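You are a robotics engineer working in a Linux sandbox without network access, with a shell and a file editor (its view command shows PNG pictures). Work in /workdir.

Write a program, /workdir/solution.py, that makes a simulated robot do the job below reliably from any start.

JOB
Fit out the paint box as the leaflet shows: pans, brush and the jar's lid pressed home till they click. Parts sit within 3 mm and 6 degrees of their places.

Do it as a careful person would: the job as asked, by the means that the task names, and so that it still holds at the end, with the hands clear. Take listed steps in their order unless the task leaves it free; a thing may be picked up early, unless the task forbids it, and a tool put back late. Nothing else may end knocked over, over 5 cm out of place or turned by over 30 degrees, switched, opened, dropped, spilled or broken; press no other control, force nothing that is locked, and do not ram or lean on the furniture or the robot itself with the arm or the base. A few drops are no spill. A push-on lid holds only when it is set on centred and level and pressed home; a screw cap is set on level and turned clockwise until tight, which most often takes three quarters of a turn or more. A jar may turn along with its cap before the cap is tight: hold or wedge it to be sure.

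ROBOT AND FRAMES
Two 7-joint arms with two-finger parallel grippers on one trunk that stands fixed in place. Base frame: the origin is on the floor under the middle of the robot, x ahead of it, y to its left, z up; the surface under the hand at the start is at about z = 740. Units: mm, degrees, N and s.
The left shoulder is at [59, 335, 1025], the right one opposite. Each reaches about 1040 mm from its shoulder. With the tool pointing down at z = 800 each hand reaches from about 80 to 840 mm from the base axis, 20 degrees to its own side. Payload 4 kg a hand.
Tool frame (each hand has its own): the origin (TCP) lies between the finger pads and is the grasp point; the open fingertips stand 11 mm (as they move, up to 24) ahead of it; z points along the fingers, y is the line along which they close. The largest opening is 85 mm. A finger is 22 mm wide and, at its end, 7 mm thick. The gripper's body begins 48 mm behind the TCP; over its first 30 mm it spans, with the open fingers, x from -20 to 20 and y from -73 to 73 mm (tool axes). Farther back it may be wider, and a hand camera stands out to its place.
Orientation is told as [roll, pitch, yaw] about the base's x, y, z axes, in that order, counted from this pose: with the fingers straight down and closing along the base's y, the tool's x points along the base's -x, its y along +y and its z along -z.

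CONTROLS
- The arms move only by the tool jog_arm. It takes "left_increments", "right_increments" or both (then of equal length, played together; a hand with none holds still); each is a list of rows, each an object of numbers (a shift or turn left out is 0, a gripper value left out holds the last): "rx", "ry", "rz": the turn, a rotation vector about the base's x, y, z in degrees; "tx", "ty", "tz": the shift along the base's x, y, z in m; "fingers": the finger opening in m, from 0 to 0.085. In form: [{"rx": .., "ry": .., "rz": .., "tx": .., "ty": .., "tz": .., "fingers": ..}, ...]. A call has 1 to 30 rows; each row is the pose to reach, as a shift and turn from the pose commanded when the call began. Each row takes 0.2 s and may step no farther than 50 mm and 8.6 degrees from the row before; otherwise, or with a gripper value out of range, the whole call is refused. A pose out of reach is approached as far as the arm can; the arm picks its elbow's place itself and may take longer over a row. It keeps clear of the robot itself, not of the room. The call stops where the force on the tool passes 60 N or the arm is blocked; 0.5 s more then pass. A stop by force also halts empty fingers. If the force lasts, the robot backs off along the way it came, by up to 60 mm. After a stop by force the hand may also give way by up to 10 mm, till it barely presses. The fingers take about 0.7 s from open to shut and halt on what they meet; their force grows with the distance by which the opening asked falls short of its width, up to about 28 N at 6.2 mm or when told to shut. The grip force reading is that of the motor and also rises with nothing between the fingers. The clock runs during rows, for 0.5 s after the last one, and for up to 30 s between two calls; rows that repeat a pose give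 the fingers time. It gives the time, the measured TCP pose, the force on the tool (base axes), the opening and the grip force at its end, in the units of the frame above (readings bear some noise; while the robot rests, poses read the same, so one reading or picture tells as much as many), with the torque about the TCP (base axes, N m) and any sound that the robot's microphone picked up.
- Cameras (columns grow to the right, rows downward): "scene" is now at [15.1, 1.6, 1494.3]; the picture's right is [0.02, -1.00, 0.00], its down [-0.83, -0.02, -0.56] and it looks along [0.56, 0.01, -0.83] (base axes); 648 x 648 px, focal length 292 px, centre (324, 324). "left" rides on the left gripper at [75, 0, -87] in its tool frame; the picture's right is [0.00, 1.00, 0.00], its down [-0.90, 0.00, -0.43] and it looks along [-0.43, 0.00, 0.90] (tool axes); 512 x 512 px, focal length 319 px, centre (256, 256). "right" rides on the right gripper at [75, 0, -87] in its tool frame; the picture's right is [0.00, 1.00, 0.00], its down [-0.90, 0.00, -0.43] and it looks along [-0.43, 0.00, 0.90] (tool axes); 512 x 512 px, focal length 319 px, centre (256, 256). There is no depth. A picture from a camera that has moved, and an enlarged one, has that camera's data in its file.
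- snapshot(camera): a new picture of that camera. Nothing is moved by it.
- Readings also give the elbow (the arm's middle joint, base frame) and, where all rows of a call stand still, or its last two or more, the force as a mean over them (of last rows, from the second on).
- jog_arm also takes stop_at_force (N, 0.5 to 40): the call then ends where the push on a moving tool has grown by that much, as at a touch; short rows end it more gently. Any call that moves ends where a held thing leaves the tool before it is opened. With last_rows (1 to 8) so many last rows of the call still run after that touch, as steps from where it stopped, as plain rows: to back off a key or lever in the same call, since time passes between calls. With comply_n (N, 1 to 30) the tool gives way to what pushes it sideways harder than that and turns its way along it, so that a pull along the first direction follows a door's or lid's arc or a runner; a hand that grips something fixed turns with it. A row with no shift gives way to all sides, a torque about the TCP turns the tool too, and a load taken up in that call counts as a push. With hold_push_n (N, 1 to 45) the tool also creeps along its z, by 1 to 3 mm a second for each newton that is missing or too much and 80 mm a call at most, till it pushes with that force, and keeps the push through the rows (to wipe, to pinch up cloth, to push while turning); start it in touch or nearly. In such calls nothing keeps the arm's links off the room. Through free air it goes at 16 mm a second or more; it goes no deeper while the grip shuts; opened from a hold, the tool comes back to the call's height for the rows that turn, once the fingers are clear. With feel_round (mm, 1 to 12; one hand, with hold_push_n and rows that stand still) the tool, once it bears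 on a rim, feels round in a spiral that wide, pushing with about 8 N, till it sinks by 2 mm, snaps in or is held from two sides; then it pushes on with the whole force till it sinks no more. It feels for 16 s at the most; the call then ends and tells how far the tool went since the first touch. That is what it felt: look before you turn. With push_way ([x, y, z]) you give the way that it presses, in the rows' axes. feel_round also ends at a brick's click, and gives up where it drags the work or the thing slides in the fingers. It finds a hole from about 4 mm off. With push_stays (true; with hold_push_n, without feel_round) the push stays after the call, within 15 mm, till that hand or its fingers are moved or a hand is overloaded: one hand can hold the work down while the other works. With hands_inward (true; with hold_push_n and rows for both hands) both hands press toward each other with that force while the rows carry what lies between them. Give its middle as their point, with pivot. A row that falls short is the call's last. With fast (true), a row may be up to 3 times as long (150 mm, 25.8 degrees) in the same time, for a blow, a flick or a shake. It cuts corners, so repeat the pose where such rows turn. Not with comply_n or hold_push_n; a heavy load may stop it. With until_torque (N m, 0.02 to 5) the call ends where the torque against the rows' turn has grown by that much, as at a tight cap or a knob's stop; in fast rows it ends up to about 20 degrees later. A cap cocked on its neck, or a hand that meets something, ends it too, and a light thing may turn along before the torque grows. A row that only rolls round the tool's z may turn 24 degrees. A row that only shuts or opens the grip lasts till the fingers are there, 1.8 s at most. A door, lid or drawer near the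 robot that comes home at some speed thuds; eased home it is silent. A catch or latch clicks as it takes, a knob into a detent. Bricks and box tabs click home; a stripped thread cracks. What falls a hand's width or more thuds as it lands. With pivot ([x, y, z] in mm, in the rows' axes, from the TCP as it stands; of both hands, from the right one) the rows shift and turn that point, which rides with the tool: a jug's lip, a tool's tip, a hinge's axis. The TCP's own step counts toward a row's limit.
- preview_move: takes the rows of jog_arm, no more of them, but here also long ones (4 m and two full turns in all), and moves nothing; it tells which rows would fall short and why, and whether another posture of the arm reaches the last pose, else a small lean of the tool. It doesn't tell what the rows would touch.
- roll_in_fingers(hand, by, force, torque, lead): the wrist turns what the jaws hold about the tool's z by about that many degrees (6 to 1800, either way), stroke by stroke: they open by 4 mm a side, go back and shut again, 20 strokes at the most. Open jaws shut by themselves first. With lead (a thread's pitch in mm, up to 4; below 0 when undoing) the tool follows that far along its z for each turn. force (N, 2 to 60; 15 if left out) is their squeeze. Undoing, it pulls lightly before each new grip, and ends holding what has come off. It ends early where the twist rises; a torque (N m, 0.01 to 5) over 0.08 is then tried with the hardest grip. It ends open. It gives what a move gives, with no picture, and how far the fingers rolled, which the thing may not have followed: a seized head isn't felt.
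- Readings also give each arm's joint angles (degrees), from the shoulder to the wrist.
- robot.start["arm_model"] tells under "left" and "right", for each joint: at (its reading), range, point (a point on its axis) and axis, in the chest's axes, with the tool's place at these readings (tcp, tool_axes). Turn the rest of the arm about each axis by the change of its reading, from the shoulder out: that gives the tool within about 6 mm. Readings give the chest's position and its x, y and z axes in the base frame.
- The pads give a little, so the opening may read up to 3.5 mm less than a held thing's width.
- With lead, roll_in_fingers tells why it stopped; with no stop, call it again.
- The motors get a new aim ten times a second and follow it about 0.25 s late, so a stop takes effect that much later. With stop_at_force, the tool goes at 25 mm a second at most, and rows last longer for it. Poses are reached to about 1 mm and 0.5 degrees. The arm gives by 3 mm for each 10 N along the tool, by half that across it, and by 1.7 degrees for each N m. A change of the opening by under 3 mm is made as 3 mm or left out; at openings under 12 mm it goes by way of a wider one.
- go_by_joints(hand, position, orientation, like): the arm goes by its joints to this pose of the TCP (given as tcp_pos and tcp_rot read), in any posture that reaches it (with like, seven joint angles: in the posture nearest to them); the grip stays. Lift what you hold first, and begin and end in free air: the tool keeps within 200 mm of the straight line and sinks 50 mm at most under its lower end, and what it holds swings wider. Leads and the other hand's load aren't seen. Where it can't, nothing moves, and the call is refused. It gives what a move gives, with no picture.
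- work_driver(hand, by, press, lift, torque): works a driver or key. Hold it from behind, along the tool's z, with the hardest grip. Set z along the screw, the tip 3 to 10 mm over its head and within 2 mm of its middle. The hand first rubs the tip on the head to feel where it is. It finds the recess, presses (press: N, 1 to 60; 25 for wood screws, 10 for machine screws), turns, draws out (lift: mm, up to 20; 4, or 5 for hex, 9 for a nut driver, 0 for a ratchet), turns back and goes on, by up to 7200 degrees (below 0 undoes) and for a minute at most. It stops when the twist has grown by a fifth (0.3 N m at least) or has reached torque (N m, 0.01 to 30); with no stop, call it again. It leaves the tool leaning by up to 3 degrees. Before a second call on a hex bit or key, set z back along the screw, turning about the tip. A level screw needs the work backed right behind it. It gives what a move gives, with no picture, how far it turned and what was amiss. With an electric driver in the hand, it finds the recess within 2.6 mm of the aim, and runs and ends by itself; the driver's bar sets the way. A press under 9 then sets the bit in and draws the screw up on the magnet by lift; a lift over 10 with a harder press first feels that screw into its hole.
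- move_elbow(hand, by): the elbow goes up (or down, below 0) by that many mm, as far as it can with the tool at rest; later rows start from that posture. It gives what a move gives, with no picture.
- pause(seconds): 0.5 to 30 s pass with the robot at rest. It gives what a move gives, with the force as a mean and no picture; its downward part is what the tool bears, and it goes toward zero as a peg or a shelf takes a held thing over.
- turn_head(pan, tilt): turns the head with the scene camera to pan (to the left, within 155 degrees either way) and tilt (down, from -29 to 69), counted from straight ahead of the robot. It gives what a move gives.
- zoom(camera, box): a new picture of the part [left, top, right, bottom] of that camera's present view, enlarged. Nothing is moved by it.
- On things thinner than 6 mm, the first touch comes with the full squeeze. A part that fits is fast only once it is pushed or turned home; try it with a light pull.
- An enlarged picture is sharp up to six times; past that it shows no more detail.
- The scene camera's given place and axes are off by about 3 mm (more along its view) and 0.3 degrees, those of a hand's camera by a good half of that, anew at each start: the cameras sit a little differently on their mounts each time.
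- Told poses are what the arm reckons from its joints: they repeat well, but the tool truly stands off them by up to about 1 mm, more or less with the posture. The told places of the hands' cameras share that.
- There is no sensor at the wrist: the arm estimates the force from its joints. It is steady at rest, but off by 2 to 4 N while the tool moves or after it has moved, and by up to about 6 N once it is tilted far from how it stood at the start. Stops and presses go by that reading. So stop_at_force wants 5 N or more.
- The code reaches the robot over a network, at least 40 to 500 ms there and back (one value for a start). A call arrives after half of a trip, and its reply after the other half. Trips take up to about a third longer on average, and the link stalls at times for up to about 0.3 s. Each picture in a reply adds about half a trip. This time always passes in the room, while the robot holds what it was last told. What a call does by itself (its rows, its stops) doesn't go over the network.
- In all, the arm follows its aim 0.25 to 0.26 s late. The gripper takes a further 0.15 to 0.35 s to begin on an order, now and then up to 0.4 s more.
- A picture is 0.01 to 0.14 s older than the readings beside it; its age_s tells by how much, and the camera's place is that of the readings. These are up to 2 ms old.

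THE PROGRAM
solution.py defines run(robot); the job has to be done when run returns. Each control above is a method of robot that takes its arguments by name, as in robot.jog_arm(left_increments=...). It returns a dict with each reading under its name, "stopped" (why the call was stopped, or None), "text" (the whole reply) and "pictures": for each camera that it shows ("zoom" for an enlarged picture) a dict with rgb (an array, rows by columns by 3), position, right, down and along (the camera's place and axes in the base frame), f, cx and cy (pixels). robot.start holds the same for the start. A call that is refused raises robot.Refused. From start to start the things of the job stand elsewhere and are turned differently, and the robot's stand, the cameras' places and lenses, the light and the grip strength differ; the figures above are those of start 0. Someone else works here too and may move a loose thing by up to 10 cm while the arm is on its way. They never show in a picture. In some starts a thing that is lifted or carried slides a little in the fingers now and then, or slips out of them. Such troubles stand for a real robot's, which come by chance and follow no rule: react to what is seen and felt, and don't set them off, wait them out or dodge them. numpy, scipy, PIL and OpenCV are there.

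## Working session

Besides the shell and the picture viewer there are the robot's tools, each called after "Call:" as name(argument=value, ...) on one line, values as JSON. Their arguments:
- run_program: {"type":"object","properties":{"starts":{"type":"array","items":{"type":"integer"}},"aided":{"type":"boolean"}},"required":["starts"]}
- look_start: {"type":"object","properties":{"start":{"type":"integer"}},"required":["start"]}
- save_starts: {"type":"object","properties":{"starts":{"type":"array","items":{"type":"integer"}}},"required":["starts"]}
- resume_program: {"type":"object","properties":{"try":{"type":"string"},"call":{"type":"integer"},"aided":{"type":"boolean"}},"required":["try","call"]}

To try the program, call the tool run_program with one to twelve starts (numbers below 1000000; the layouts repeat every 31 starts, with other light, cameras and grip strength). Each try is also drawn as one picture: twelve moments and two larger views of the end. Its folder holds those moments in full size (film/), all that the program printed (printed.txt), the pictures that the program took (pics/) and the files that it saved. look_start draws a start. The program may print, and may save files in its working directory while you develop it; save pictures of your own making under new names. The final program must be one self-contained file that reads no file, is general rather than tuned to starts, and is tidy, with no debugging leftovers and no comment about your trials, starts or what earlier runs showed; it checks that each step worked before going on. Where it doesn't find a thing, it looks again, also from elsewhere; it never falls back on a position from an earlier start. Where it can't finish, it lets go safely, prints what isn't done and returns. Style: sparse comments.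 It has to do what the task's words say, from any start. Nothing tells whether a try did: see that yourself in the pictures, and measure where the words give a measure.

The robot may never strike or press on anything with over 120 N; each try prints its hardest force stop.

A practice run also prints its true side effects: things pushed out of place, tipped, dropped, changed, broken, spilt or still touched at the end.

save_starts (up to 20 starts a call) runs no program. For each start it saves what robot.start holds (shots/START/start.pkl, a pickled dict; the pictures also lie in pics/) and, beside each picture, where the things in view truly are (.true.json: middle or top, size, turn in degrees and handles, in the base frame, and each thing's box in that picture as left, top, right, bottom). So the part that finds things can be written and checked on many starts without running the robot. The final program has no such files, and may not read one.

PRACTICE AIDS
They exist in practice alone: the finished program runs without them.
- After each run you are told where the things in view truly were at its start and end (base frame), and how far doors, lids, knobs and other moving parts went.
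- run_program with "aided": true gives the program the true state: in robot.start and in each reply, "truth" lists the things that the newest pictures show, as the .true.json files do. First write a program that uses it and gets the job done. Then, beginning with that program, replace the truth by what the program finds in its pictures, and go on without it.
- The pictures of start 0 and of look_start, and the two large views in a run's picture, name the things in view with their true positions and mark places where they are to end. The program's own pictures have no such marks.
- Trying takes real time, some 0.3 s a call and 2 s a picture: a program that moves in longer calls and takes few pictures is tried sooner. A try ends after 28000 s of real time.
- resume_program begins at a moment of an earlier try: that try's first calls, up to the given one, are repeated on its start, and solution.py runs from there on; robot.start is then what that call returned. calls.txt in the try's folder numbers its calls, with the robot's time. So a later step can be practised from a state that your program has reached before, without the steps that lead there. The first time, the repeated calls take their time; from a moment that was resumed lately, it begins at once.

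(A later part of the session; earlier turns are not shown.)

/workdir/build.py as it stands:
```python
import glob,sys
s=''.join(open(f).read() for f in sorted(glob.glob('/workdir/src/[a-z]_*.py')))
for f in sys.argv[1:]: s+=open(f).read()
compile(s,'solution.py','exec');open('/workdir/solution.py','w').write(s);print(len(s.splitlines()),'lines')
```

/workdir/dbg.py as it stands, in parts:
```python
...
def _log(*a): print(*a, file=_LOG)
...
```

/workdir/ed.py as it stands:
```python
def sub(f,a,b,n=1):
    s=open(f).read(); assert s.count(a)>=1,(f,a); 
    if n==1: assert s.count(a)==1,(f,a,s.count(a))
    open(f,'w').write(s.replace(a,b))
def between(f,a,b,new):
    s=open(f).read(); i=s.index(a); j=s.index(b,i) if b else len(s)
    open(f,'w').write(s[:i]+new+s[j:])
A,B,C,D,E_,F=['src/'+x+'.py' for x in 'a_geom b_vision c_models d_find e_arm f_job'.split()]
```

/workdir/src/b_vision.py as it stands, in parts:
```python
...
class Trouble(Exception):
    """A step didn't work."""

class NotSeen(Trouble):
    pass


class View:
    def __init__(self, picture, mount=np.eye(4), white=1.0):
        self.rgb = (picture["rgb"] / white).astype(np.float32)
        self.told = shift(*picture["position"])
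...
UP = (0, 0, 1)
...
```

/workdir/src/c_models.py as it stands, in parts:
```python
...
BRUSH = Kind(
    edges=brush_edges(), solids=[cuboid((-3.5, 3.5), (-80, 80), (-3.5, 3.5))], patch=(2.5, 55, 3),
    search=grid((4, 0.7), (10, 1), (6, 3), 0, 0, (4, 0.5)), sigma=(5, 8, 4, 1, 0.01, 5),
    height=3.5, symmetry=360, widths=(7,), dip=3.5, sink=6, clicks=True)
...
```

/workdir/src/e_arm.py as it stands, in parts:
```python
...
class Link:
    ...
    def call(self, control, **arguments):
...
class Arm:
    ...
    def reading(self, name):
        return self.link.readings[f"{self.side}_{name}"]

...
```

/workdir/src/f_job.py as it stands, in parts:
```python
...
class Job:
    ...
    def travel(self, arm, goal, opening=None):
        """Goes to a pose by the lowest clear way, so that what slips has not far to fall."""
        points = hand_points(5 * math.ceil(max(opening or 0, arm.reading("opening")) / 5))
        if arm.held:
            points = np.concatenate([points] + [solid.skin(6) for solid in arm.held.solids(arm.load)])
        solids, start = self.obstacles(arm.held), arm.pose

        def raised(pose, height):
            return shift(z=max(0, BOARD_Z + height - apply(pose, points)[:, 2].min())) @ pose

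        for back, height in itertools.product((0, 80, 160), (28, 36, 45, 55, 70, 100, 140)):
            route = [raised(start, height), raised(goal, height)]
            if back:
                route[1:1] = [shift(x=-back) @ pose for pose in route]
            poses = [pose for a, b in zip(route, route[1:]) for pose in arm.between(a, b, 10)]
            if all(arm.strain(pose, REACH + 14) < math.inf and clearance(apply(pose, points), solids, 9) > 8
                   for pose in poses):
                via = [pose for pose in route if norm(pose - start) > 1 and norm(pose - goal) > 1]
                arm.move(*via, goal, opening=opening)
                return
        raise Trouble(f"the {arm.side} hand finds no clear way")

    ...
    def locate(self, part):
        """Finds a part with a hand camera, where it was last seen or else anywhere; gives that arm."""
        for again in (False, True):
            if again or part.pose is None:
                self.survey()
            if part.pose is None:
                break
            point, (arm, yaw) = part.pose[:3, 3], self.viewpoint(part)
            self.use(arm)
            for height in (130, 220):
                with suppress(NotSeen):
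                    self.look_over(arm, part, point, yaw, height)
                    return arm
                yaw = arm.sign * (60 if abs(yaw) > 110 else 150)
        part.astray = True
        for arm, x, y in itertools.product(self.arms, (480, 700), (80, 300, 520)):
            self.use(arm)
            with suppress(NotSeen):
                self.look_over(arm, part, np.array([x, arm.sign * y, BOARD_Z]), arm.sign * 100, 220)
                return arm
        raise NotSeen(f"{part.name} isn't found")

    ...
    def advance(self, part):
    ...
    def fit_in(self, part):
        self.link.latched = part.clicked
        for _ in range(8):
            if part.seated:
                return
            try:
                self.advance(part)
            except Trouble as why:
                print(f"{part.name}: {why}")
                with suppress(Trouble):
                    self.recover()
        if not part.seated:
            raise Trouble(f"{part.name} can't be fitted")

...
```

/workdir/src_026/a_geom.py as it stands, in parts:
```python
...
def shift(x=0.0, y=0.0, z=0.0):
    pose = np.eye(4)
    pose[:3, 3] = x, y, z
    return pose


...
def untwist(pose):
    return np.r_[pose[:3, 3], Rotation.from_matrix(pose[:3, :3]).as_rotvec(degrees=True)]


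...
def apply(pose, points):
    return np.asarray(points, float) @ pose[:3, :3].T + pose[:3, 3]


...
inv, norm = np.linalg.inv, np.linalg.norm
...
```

View /workdir/v/d.png

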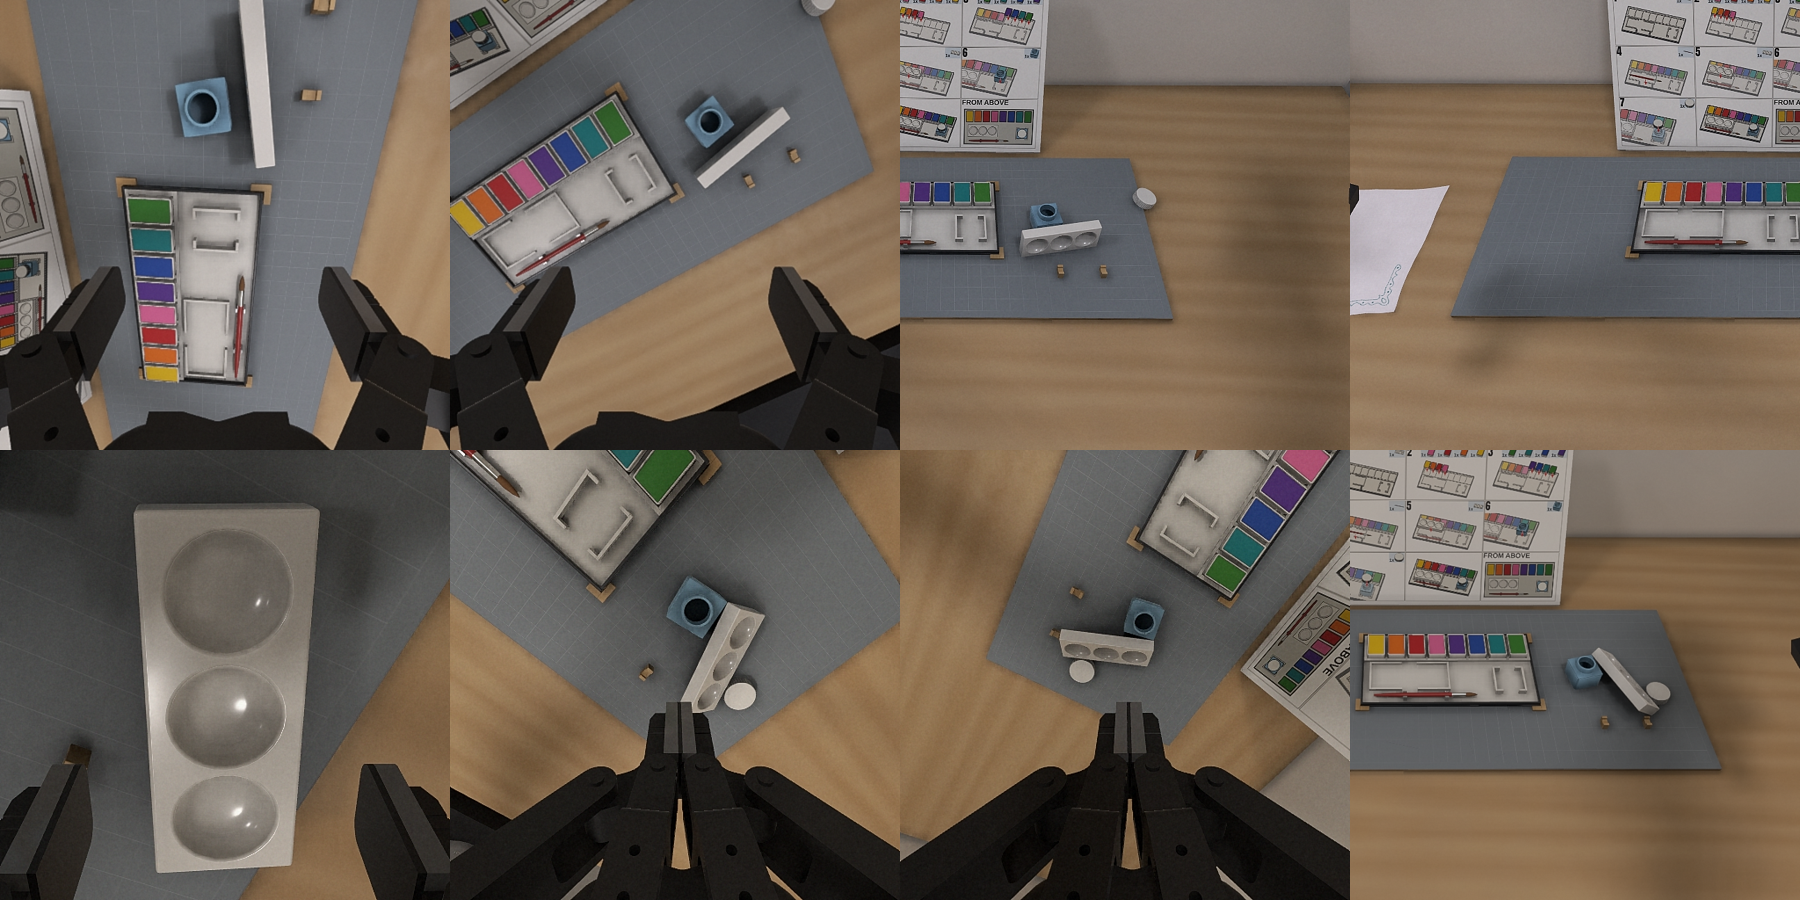

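```bash
cd /workdir && cp -r src src_031 && python3 - <<'E'
from ed import *
sub(F,'''"""Goes to a pose by the lowest clear way, so that what slips has not far to fall."""''','''"""Goes to a pose by a clear way; a load stays low and goes round tall things, so that it can't fall far."""''')
sub(F,"""        for back, height in itertools.product((0, 80, 160), (28, 36, 45, 55, 70, 100, 140)):
            route = [raised(start, height), raised(goal, height)]
            if back:
                route[1:1] = [shift(x=-back) @ pose for pose in route]
""","""        ways = itertools.product((0, 70, 120, 170), (28, 36, 45, 55, 70, 100, 140))
        for lane, height in sorted(ways, key=lambda way: way[1 if arm.held else 0]):
            route = [raised(start, height), raised(goal, height)]
            if lane:
                route[1:1] = [shift(x=min(0, self.berth[0, 3] - lane - pose[0, 3])) @ pose for pose in route]
""")
sub(B,"""class NotSeen(Trouble):
    pass
""","""class NotSeen(Trouble):
    \"\"\"A thing doesn't show in a picture.\"\"\"


class Lost(Trouble):
    \"\"\"A part doesn't show from anywhere.\"\"\"
""")
sub(F,"""        raise NotSeen(f"{part.name} isn't found")""","""        raise Lost(f"{part.name} isn't found")""")
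sub(F,"""                self.advance(part)
            except Trouble as why:""","""                self.advance(part)
            except Lost:
                raise
            except Trouble as why:""")
E
cat > drop2.py <<'E'


# ---- practice only: let the dish, the jar and the lid fall several times on their way
import random as _rd
_count = {}; _insert = Job.insert; _jog = Arm.jog; _want = [None]; _R = _rd.Random(); DROPS = 4
def _dinsert(self, arm, part):
    _want[0] = part if _count.get(part.name, 0) < DROPS else None
    try: return _insert(self, arm, part)
    finally: _want[0] = None
def _djog(self, poses, opening=None, **o):
    part, J = _want[0], _J[0] if _J else None
    if part is not None and self.held is part and not o and len(poses) > 2:
        n = _count[part.name] = _count.get(part.name, 0) + 1; _want[0] = None
        k = max(1, min(len(poses) - 2, int(len(poses) * _R.uniform(0.15, 0.3 + 0.2 * n))))
        start, rows = self.pose, []
        for i, pose in enumerate(poses[:k + 2]):
            step = np.r_[(pose - start)[:3, 3] / 1000, untwist(pose @ inv(start))[3:]]
            rows.append(dict(zip(("tx", "ty", "tz", "rx", "ry", "rz"), step.tolist())))
            if i >= k: rows[-1]["fingers"] = (self.reading("opening") + 14) / 1000
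        self.link.call("jog_arm", **{f"{self.side}_increments": rows})
        self.link.call("snapshot", camera="scene")
        nm = {"jar": "water jar", "lid": "jar lid"}.get(part.name, part.name)
        T = [(t["centre"], t["tilt"]) for t in self.link.readings.get("truth") or [] if t["name"] == nm]
        _log("DROP", part.name, apply(inv(J.box), (self.pose @ self.load)[:3, 3]).round(), T)
        self.held.pose, self.held.astray, self.held = self.pose @ self.load, True, None
        raise Trouble("test drop")
    return _jog(self, poses, opening, **o)
Job.insert, Arm.jog = _dinsert, _djog
_locate = Job.locate
def _dlocate(self, part):
    nm = {"jar": "water jar", "lid": "jar lid"}.get(part.name, part.name)
    self.link.call("snapshot", camera="scene")
    if any(t["name"] == nm and t["tilt"] > 60 for t in self.link.readings.get("truth") or []): raise Lost("tipped over")
    return _locate(self, part)
Job.locate = _dlocate
def _dall(self):
    _R.seed(int(abs(self.scene.whole.eye[0]) * 1000) + 1)
    self.parts = self.parts[8:] + self.parts[:8]
    for part in self.parts[:4]:
        if part.kind is BRUSH: _count[part.name] = DROPS
        for _ in range(2):
            try: self.fit_in(part); break
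            except Lost as e: _log("GAVE UP", part.name, e); break
            except Trouble as e: _log("GAVE UP", part.name, e)
    self.parts = [p for p in self.parts if p.seated]
Job.fit_all = _dall
E
python3 build.py dbg.py drop2.py
```

```text
1647 lines
```

Call:
run_program(starts=[28,30,5,13,26,3], aided=true)

```text
start 28: the program ran to its end; ended at 424 s after 205 calls; force stops 0; side effects: none; picture: runs/032_start28/film.png
truly, at the start (base frame, mm): mixing dish middle [589.0, -308.0, 754.0], turned -87.0 degrees; water jar middle [628.0, -155.0, 765.0], turned -80.0 degrees; paint pan middle [628.0, 261.0, 753.0], turned -96.0 degrees; paint pan middle [755.0, 224.0, 753.0], turned 82.0 degrees; paint pan middle [713.0, 401.0, 753.0], turned 99.0 degrees; paint pan middle [753.0, 344.0, 753.0], turned -54.0 degrees; paint pan middle [621.0, 340.0, 753.0], turned -178.0 degrees; paint pan middle [526.0, 480.0, 747.0], turned 151.0 degrees; paint pan middle [789.0, 417.0, 752.0], turned -144.0 degrees; paint pan middle [481.0, 149.0, 753.0], turned 9.0 degrees; jar lid middle [684.0, -324.0, 751.0], turned -93.0 degrees; travel brush middle [537.0, -200.0, 758.0], turned -90.0 degrees; paint parts board middle [623.0, 60.0, 749.0], turned -90.0 degrees; paint box middle [643.0, 60.0, 753.0], turned -90.0 degrees; paint box leaflet middle [896.0, 46.0, 873.0], turned -91.0 degrees
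truly, at the end (base frame, mm): mixing dish middle [627.0, 122.0, 758.0], turned -90.0 degrees; water jar middle [617.0, -34.0, 769.0], turned 0.0 degrees; paint pan middle [628.0, 261.0, 753.0], turned -96.0 degrees; paint pan middle [755.0, 224.0, 753.0], turned 82.0 degrees; paint pan middle [713.0, 401.0, 753.0], turned 99.0 degrees; paint pan middle [753.0, 344.0, 753.0], turned -54.0 degrees; paint pan middle [621.0, 340.0, 753.0], turned -178.0 degrees; paint pan middle [526.0, 480.0, 747.0], turned 151.0 degrees; paint pan middle [789.0, 417.0, 752.0], turned -144.0 degrees; paint pan middle [481.0, 149.0, 753.0], turned 9.0 degrees; jar lid middle [622.0, -87.0, 759.0], turned 58.0 degrees; travel brush middle [586.0, 98.0, 758.0], turned -90.0 degrees; teal stitched napkin middle [586.0, 652.0, 741.0], its own corners [[718.0, 531.0, 741.0], [709.0, 775.0, 742.0], [462.0, 768.0, 741.0], [471.0, 524.0, 743.0]], 100% lying open
mixing dish: test drop
mixing dish: test drop
mixing dish: test drop
mixing dish: test drop
jar: test drop
jar: test drop
jar: test drop
jar: test drop
lid: test drop
lid: test drop
lid: test drop
The paint box is fitted out.
calls 205 t 423.6

start 30: the program ran to its end; ended at 947 s after 512 calls; force stops 0; side effects: none; picture: runs/032_start30/film.png
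truly, at the start (base frame, mm): mixing dish middle [580.0, -526.0, 748.0], turned 9.0 degrees; water jar middle [628.0, -305.0, 765.0], turned -80.0 degrees; paint pan middle [628.0, 111.0, 753.0], turned -96.0 degrees; paint pan middle [756.0, 51.0, 753.0], turned -172.0 degrees; paint pan middle [670.0, 342.0, 747.0], turned 140.0 degrees; paint pan middle [744.0, 279.0, 753.0], turned -47.0 degrees; paint pan middle [704.0, 155.0, 753.0], turned -53.0 degrees; paint pan middle [529.0, 120.0, 753.0], turned 110.0 degrees; paint pan middle [779.0, 195.0, 753.0], turned -38.0 degrees; paint pan middle [495.0, -65.0, 753.0], turned 38.0 degrees; jar lid middle [591.0, -411.0, 752.0], turned 118.0 degrees; travel brush middle [537.0, -350.0, 758.0], turned -90.0 degrees; paint parts board middle [623.0, -90.0, 749.0], turned -90.0 degrees; paint box middle [643.0, -90.0, 753.0], turned -90.0 degrees; teal stitched napkin middle [586.0, 502.0, 741.0], its own corners [[718.0, 381.0, 741.0], [709.0, 625.0, 742.0], [462.0, 618.0, 741.0], [471.0, 374.0, 743.0]], 100% lying open
truly, at the end (base frame, mm): mixing dish middle [627.0, -27.0, 758.0], turned 90.0 degrees; water jar middle [622.0, -238.0, 773.0], turned 0.0 degrees; paint pan middle [628.0, 111.0, 753.0], turned -96.0 degrees; paint pan middle [756.0, 51.0, 753.0], turned -172.0 degrees; paint pan middle [670.0, 342.0, 747.0], turned 140.0 degrees; paint pan middle [744.0, 279.0, 753.0], turned -47.0 degrees; paint pan middle [704.0, 155.0, 753.0], turned -53.0 degrees; paint pan middle [529.0, 120.0, 753.0], turned 110.0 degrees; paint pan middle [779.0, 195.0, 753.0], turned -38.0 degrees; paint pan middle [495.0, -65.0, 753.0], turned 38.0 degrees; jar lid middle [516.0, -1.0, 752.0], turned -66.0 degrees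; travel brush middle [586.0, -52.0, 758.0], turned -90.0 degrees; teal stitched napkin middle [586.0, 502.0, 741.0], its own corners [[718.0, 381.0, 741.0], [709.0, 625.0, 742.0], [462.0, 618.0, 741.0], [471.0, 374.0, 743.0]], 100% lying open
mixing dish: test drop
mixing dish: test drop
mixing dish: test drop
mixing dish: test drop
mixing dish: mixing dish isn't between the fingers as it should be
jar: test drop
jar: test drop
jar: test drop
jar: jar isn't where it was
jar: test drop
jar: jar isn't where it was
jar: jar isn't where it was
jar: jar isn't where it was
jar: jar isn't where it was
jar: jar isn't where it was
jar: jar isn't where it was
jar: jar isn't where it was
jar: jar isn't where it was
jar: jar isn't where it was
jar: jar isn't where it was
jar: jar isn't where it was
lid: test drop
lid: test drop
lid: test drop
lid: test drop
lid: lid meets nothing at its place
lid: lid meets nothing at its place
lid: lid meets nothing at its place
lid: lid meets nothing at its place
lid: lid meets nothing at its place
lid: lid meets nothing at its place
lid: lid meets nothing at its place
lid: lid meets nothing at its place
lid: lid meets nothing at its place
lid: lid meets nothing at its place
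lid: lid meets nothing at its place
lid: lid meets nothing at its place
The paint box is fitted out.
calls 512 t 947.0

start 5: the program ran to its end; ended at 420 s after 204 calls; force stops 0; side effects: none; picture: runs/032_start5/film.png
truly, at the start (base frame, mm): mixing dish middle [728.0, -362.0, 754.0], turned 22.0 degrees; water jar middle [756.0, -138.0, 765.0], turned -167.0 degrees; paint pan middle [651.0, 133.0, 753.0], turned 82.0 degrees; paint pan middle [757.0, 12.0, 753.0], turned 30.0 degrees; paint pan middle [693.0, 338.0, 753.0], turned 43.0 degrees; paint pan middle [718.0, 285.0, 753.0], turned -90.0 degrees; paint pan middle [572.0, 391.0, 747.0], turned -138.0 degrees; paint pan middle [488.0, 37.0, 753.0], turned -93.0 degrees; paint pan middle [776.0, 210.0, 753.0], turned 160.0 degrees; paint pan middle [506.0, 146.0, 753.0], turned -166.0 degrees; jar lid middle [610.0, -270.0, 752.0], turned -67.0 degrees; travel brush middle [537.0, -300.0, 758.0], turned -90.0 degrees; paint parts board middle [623.0, -40.0, 749.0], turned -90.0 degrees; paint box middle [643.0, -40.0, 753.0], turned -90.0 degrees; paint box leaflet middle [896.0, -72.0, 873.0], turned -89.0 degrees
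truly, at the end (base frame, mm): mixing dish middle [627.0, 22.0, 758.0], turned 90.0 degrees; water jar middle [617.0, -135.0, 769.0], turned -180.0 degrees; paint pan middle [651.0, 133.0, 753.0], turned 82.0 degrees; paint pan middle [757.0, 12.0, 753.0], turned 30.0 degrees; paint pan middle [693.0, 338.0, 753.0], turned 43.0 degrees; paint pan middle [718.0, 285.0, 753.0], turned -90.0 degrees; paint pan middle [572.0, 391.0, 747.0], turned -138.0 degrees; paint pan middle [488.0, 37.0, 753.0], turned -93.0 degrees; paint pan middle [776.0, 210.0, 753.0], turned 160.0 degrees; paint pan middle [506.0, 146.0, 753.0], turned -166.0 degrees; jar lid middle [585.0, -136.0, 771.0], turned -76.0 degrees; travel brush middle [586.0, -2.0, 758.0], turned -90.0 degrees; teal stitched napkin middle [586.0, 552.0, 741.0], its own corners [[718.0, 431.0, 741.0], [709.0, 675.0, 742.0], [462.0, 668.0, 741.0], [471.0, 424.0, 743.0]], 100% lying open
mixing dish: test drop
mixing dish: test drop
mixing dish: test drop
mixing dish: test drop
jar: test drop
jar: test drop
jar: test drop
jar: test drop
lid: test drop
lid: test drop
lid: test drop
The paint box is fitted out.
calls 204 t 419.3

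start 13: the program ran to its end; ended at 279 s after 157 calls; force stops 0; side effects: none; picture: runs/032_start13/film.png
truly, at the start (base frame, mm): mixing dish middle [697.0, -466.0, 754.0], turned 79.0 degrees; water jar middle [632.0, -327.0, 765.0], turned -63.0 degrees; paint pan middle [612.0, 60.0, 753.0], turned -113.0 degrees; paint pan middle [756.0, 4.0, 753.0], turned 39.0 degrees; paint pan middle [484.0, 137.0, 753.0], turned 154.0 degrees; paint pan middle [782.0, 114.0, 753.0], turned 160.0 degrees; paint pan middle [471.0, 242.0, 753.0], turned 170.0 degrees; paint pan middle [468.0, -44.0, 753.0], turned 111.0 degrees; paint pan middle [752.0, 242.0, 753.0], turned 66.0 degrees; paint pan middle [688.0, 226.0, 753.0], turned -3.0 degrees; jar lid middle [624.0, -474.0, 752.0], turned -94.0 degrees; travel brush middle [537.0, -400.0, 758.0], turned -90.0 degrees; paint parts board middle [623.0, -140.0, 749.0], turned -90.0 degrees; paint box middle [643.0, -140.0, 753.0], turned -90.0 degrees
truly, at the end (base frame, mm): mixing dish middle [627.0, -77.0, 758.0], turned 90.0 degrees; water jar middle [635.0, -315.0, 767.0], turned -115.0 degrees; paint pan middle [612.0, 60.0, 753.0], turned -113.0 degrees; paint pan middle [756.0, 4.0, 753.0], turned 39.0 degrees; paint pan middle [484.0, 137.0, 753.0], turned 154.0 degrees; paint pan middle [782.0, 114.0, 753.0], turned 160.0 degrees; paint pan middle [471.0, 242.0, 753.0], turned 170.0 degrees; paint pan middle [468.0, -44.0, 753.0], turned 111.0 degrees; paint pan middle [752.0, 242.0, 753.0], turned 66.0 degrees; paint pan middle [688.0, 226.0, 753.0], turned -3.0 degrees; jar lid middle [618.0, -243.0, 762.0], turned 92.0 degrees; travel brush middle [586.0, -102.0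, 758.0], turned -91.0 degrees; teal stitched napkin middle [586.0, 452.0, 741.0], its own corners [[718.0, 331.0, 741.0], [709.0, 575.0, 742.0], [462.0, 568.0, 741.0], [471.0, 324.0, 743.0]], 100% lying open
mixing dish: test drop
mixing dish: test drop
mixing dish: test drop
mixing dish: test drop
jar: test drop
jar: test drop
lid: test drop
lid: test drop
lid: test drop
The paint box is fitted out.
calls 157 t 279.1

start 26: the program ran to its end; ended at 505 s after 236 calls; force stops 0; side effects: none; picture: runs/032_start26/film.png
truly, at the start (base frame, mm): mixing dish middle [735.0, -297.0, 754.0], turned 13.0 degrees; water jar middle [688.0, -175.0, 765.0], turned -86.0 degrees; paint pan middle [702.0, 222.0, 753.0], turned 70.0 degrees; paint pan middle [803.0, 139.0, 753.0], turned -76.0 degrees; paint pan middle [580.0, 125.0, 753.0], turned 160.0 degrees; paint pan middle [814.0, 404.0, 751.0], turned 50.0 degrees; paint pan middle [564.0, 276.0, 753.0], turned 126.0 degrees; paint pan middle [536.0, 376.0, 753.0], turned 14.0 degrees; paint pan middle [768.0, 273.0, 753.0], turned -83.0 degrees; paint pan middle [660.0, 347.0, 753.0], turned 99.0 degrees; jar lid middle [697.0, -384.0, 750.0], turned -168.0 degrees; travel brush middle [587.0, -250.0, 758.0], turned -90.0 degrees; paint parts board middle [673.0, 10.0, 749.0], turned -90.0 degrees; paint box middle [693.0, 10.0, 753.0], turned -90.0 degrees; teal stitched napkin middle [636.0, 602.0, 741.0], its own corners [[768.0, 481.0, 741.0], [759.0, 725.0, 742.0], [512.0, 718.0, 741.0], [521.0, 475.0, 743.0]], 100% lying open
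truly, at the end (base frame, mm): mixing dish middle [678.0, 73.0, 758.0], turned 90.0 degrees; water jar middle [668.0, -84.0, 769.0], turned 0.0 degrees; paint pan middle [702.0, 222.0, 753.0], turned 70.0 degrees; paint pan middle [803.0, 139.0, 753.0], turned -76.0 degrees; paint pan middle [580.0, 125.0, 753.0], turned 160.0 degrees; paint pan middle [814.0, 404.0, 751.0], turned 50.0 degrees; paint pan middle [564.0, 276.0, 753.0], turned 126.0 degrees; paint pan middle [536.0, 376.0, 753.0], turned 14.0 degrees; paint pan middle [768.0, 273.0, 753.0], turned -83.0 degrees; paint pan middle [660.0, 347.0, 753.0], turned 99.0 degrees; jar lid middle [668.0, -84.0, 787.0], turned -96.0 degrees; travel brush middle [637.0, 48.0, 758.0], turned -90.0 degrees; teal stitched napkin middle [636.0, 602.0, 741.0], its own corners [[768.0, 481.0, 741.0], [759.0, 725.0, 742.0], [512.0, 718.0, 741.0], [521.0, 475.0, 743.0]], 100% lying open
mixing dish: test drop
mixing dish: test drop
mixing dish: test drop
mixing dish: test drop
jar: test drop
jar: test drop
jar: test drop
jar: test drop
lid: lid isn't where it was
lid: test drop
lid: test drop
lid: test drop
lid: test drop
The paint box is fitted out.
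calls 236 t 504.0

start 3: the program ran to its end; ended at 454 s after 217 calls; force stops 0; side effects: none; picture: runs/032_start3/film.png
truly, at the start (base frame, mm): mixing dish middle [774.0, -232.0, 754.0], turned 45.0 degrees; water jar middle [667.0, -142.0, 765.0], turned -98.0 degrees; paint pan middle [628.0, 261.0, 753.0], turned -96.0 degrees; paint pan middle [756.0, 204.0, 753.0], turned -85.0 degrees; paint pan middle [606.0, 495.0, 747.0], turned -123.0 degrees; paint pan middle [736.0, 445.0, 752.0], turned 29.0 degrees; paint pan middle [660.0, 361.0, 753.0], turned 16.0 degrees; paint pan middle [491.0, 40.0, 753.0], turned -26.0 degrees; paint pan middle [746.0, 332.0, 753.0], turned 37.0 degrees; paint pan middle [493.0, 269.0, 753.0], turned -110.0 degrees; jar lid middle [651.0, -293.0, 752.0], turned -126.0 degrees; travel brush middle [537.0, -200.0, 758.0], turned -90.0 degrees; paint parts board middle [623.0, 60.0, 749.0], turned -90.0 degrees; paint box middle [643.0, 60.0, 753.0], turned -90.0 degrees
truly, at the end (base frame, mm): mixing dish middle [627.0, 122.0, 758.0], turned 90.0 degrees; water jar middle [616.0, -35.0, 769.0], turned 0.0 degrees; paint pan middle [628.0, 261.0, 753.0], turned -96.0 degrees; paint pan middle [756.0, 204.0, 753.0], turned -85.0 degrees; paint pan middle [606.0, 495.0, 747.0], turned -123.0 degrees; paint pan middle [736.0, 445.0, 752.0], turned 29.0 degrees; paint pan middle [660.0, 361.0, 753.0], turned 16.0 degrees; paint pan middle [491.0, 40.0, 753.0], turned -26.0 degrees; paint pan middle [746.0, 332.0, 753.0], turned 37.0 degrees; paint pan middle [493.0, 269.0, 753.0], turned -110.0 degrees; jar lid middle [615.0, -85.0, 760.0], turned 154.0 degrees; travel brush middle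 [585.0, 98.0, 758.0], turned -90.0 degrees; teal stitched napkin middle [586.0, 652.0, 741.0], its own corners [[718.0, 531.0, 741.0], [709.0, 775.0, 742.0], [462.0, 768.0, 741.0], [471.0, 524.0, 743.0]], 100% lying open
mixing dish: test drop
mixing dish: test drop
mixing dish: test drop
mixing dish: test drop
jar: test drop
jar: test drop
jar: test drop
jar: test drop
lid: test drop
lid: test drop
lid: test drop
The paint box is fitted out.
calls 217 t 453.5
```

```bash
cd /workdir; ls; wc -l src/*; ls runs | tail -5; grep -E "DROP|GAVE" runs/032_*/log.txt | cut -c1-200 | tail -80
```

```text
a1.py
a2.py
a3.py
a4.py
base.py
boxfits.pkl
build.py
calbox.py
calpart.py
collect.py
data.py
dbg.py
dev.py
dr.sh
drop.py
drop2.py
drops.pkl
dump.py
ed.py
ends.py
far.py
final_022.py
fitbox.py
lay.py
lg.sh
mont.py
pics
q.pkl
rec.py
runs
shots
skew.py
sm.sh
solution.py
src
src_019
src_022
src_024
src_026
src_031
start0
surveys.pkl
t1.py
t10.py
t11.py
t12.py
t13.py
t14.py
t15.py
t16.py
t17.py
t18.py
t19.py
t2.py
t20.py
t21.py
t3.py
t4.py
t5.py
t6.py
t7.py
t8.py
t9.py
tab.py
tip.py
tri.py
v
x1.py
  108 src/a_geom.py
  170 src/b_vision.py
  184 src/c_models.py
  242 src/d_find.py
  205 src/e_arm.py
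  612 src/f_job.py
 1521 total
032_start26
032_start28
032_start3
032_start30
032_start5
runs/032_start13/log.txt:DROP mixing dish [-117. -327.   44.] [([551.0, -467.0, 761.0], 19)]
runs/032_start13/log.txt:DROP mixing dish [ -86. -296.   50.] [([553.0, -467.0, 760.0], 17)]
runs/032_start13/log.txt:DROP mixing dish [ -80. -198.   49.] [([564.0, -391.0, 762.0], 13)]
runs/032_start13/log.txt:DROP mixing dish [-120.  -77.   48.] [([518.0, -255.0, 754.0], 0)]
runs/032_start13/log.txt:DROP jar [ -14. -160.   57.] [([629.0, -313.0, 765.0], 0)]
runs/032_start13/log.txt:DROP jar [ -20. -126.   59.] [([635.0, -315.0, 767.0], 90)]
runs/032_start13/log.txt:GAVE UP jar tipped over
runs/032_start13/log.txt:DROP lid [ -19. -266.  113.] [([637.0, -423.0, 752.0], 0)]
runs/032_start13/log.txt:DROP lid [  -7. -253.  113.] [([639.0, -426.0, 752.0], 0)]
runs/032_start13/log.txt:DROP lid [ -21. -127.  112.] [([618.0, -243.0, 762.0], 163)]
runs/032_start13/log.txt:GAVE UP lid tipped over
runs/032_start26/log.txt:DROP mixing dish [-116. -308.   45.] [([618.0, -300.0, 760.0], 17)]
runs/032_start26/log.txt:DROP mixing dish [-118. -284.   50.] [([578.0, -305.0, 760.0], 17)]
runs/032_start26/log.txt:DROP mixing dish [ -96. -166.   48.] [([595.0, -166.0, 760.0], 7)]
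runs/032_start26/log.txt:DROP mixing dish [-52. -47.  46.] [([634.0, -65.0, 766.0], 8)]
runs/032_start26/log.txt:DROP jar [ -13. -157.   57.] [([686.0, -153.0, 770.0], 17)]
runs/032_start26/log.txt:DROP jar [ -17. -131.   61.] [([673.0, -124.0, 776.0], 9)]
runs/032_start26/log.txt:DROP jar [ -23. -113.   60.] [([666.0, -91.0, 776.0], 17)]
runs/032_start26/log.txt:DROP jar [-27. -98.  62.] [([661.0, -87.0, 776.0], 14)]
runs/032_start26/log.txt:DROP lid [ -58. -311.   53.] [([630.0, -326.0, 752.0], 0)]
runs/032_start26/log.txt:DROP lid [ -55. -291.   48.] [([637.0, -290.0, 752.0], 0)]
runs/032_start26/log.txt:DROP lid [ -35. -153.   64.] [([657.0, -150.0, 752.0], 0)]
runs/032_start26/log.txt:DROP lid [-71. -94.  72.] [([623.0, -100.0, 762.0], 0)]
runs/032_start28/log.txt:DROP mixing dish [-121. -270.   45.] [([517.0, -254.0, 761.0], 18)]
runs/032_start28/log.txt:DROP mixing dish [-53. -64.  46.] [([586.0, -15.0, 768.0], 7)]
runs/032_start28/log.txt:DROP mixing dish [-50. -48.  47.] [([561.0, -16.0, 761.0], 19)]
runs/032_start28/log.txt:DROP mixing dish [-16.  61.  43.] [([614.0, 97.0, 765.0], 12)]
runs/032_start28/log.txt:DROP jar [ -19. -175.   58.] [([625.0, -122.0, 765.0], 0)]
runs/032_start28/log.txt:DROP jar [ -18. -165.   56.] [([625.0, -122.0, 765.0], 0)]
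runs/032_start28/log.txt:DROP jar [-26. -95.  60.] [([619.0, -37.0, 774.0], 17)]
runs/032_start28/log.txt:DROP jar [-24. -96.  60.] [([618.0, -37.0, 775.0], 18)]
runs/032_start28/log.txt:DROP lid [   7. -240.   58.] [([656.0, -188.0, 752.0], 0)]
runs/032_start28/log.txt:DROP lid [   7. -227.   45.] [([654.0, -174.0, 752.0], 0)]
runs/032_start28/log.txt:DROP lid [-26. -94.  72.] [([622.0, -87.0, 759.0], 156)]
runs/032_start28/log.txt:GAVE UP lid tipped over
runs/032_start3/log.txt:DROP mixing dish [ -37. -293.   53.] [([648.0, -231.0, 754.0], 0)]
runs/032_start3/log.txt:DROP mixing dish [-69. -34.  44.] [([558.0, 2.0, 760.0], 17)]
runs/032_start3/log.txt:DROP mixing dish [-72. -33.  49.] [([556.0, 2.0, 760.0], 16)]
runs/032_start3/log.txt:DROP mixing dish [-15.  62.  44.] [([607.0, 85.0, 766.0], 9)]
runs/032_start3/log.txt:DROP jar [  10. -174.   57.] [([657.0, -124.0, 765.0], 0)]
runs/032_start3/log.txt:DROP jar [   4. -163.   57.] [([650.0, -110.0, 765.0], 0)]
runs/032_start3/log.txt:DROP jar [-26. -94.  60.] [([619.0, -36.0, 774.0], 15)]
runs/032_start3/log.txt:DROP jar [-24. -93.  61.] [([616.0, -35.0, 769.0], 0)]
runs/032_start3/log.txt:DROP lid [  -9. -224.   56.] [([639.0, -181.0, 752.0], 0)]
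runs/032_start3/log.txt:DROP lid [  -8. -213.   47.] [([639.0, -182.0, 752.0], 0)]
runs/032_start3/log.txt:DROP lid [-25. -95.  73.] [([615.0, -85.0, 760.0], 154)]
runs/032_start3/log.txt:GAVE UP lid tipped over
runs/032_start30/log.txt:DROP mixing dish [-119. -370.   45.] [([524.0, -500.0, 751.0], 6)]
runs/032_start30/log.txt:DROP mixing dish [-120. -344.   47.] [([524.0, -467.0, 754.0], 0)]
runs/032_start30/log.txt:DROP mixing dish [-119. -208.   45.] [([523.0, -347.0, 762.0], 9)]
runs/032_start30/log.txt:DROP mixing dish [ -97. -191.   51.] [([528.0, -348.0, 760.0], 17)]
runs/032_start30/log.txt:DROP jar [ -18. -187.   56.] [([628.0, -306.0, 765.0], 0)]
runs/032_start30/log.txt:DROP jar [ -21. -156.   58.] [([624.0, -258.0, 765.0], 0)]
runs/032_start30/log.txt:DROP jar [ -23. -126.   58.] [([615.0, -239.0, 773.0], 20)]
runs/032_start30/log.txt:DROP jar [ -27. -136.   63.] [([622.0, -238.0, 773.0], 29)]
runs/032_start30/log.txt:GAVE UP jar jar can't be fitted
runs/032_start30/log.txt:GAVE UP jar jar can't be fitted
runs/032_start30/log.txt:DROP lid [ -43. -245.   52.] [([598.0, -351.0, 752.0], 0)]
runs/032_start30/log.txt:DROP lid [ -70. -243.   45.] [([572.0, -345.0, 752.0], 0)]
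runs/032_start30/log.txt:DROP lid [ -70. -166.   59.] [([573.0, -257.0, 752.0], 0)]
runs/032_start30/log.txt:DROP lid [ -70. -115.   64.] [([573.0, -211.0, 762.0], 0)]
runs/032_start30/log.txt:GAVE UP lid lid can't be fitted
runs/032_start30/log.txt:GAVE UP lid lid can't be fitted
runs/032_start5/log.txt:DROP mixing dish [ -71. -320.   44.] [([570.0, -362.0, 754.0], 0)]
runs/032_start5/log.txt:DROP mixing dish [-34. -57.  44.] [([603.0, -138.0, 767.0], 0)]
runs/032_start5/log.txt:DROP mixing dish [-33. -66.  46.] [([604.0, -138.0, 767.0], 0)]
runs/032_start5/log.txt:DROP mixing dish [-16.  62.  44.] [([623.0, 4.0, 763.0], 0)]
runs/032_start5/log.txt:DROP jar [ 66. -96.  57.] [([724.0, -136.0, 773.0], 19)]
runs/032_start5/log.txt:DROP jar [ 51. -96.  63.] [([690.0, -140.0, 775.0], 1)]
runs/032_start5/log.txt:DROP jar [-25. -94.  60.] [([628.0, -135.0, 778.0], 0)]
runs/032_start5/log.txt:DROP jar [-20. -94.  59.] [([627.0, -136.0, 778.0], 0)]
runs/032_start5/log.txt:DROP lid [ -29. -162.   57.] [([612.0, -208.0, 752.0], 0)]
runs/032_start5/log.txt:DROP lid [ -70. -168.   41.] [([594.0, -209.0, 752.0], 0)]
runs/032_start5/log.txt:DROP lid [-25. -95.  73.] [([585.0, -136.0, 771.0], 67)]
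runs/032_start5/log.txt:GAVE UP lid tipped over
```

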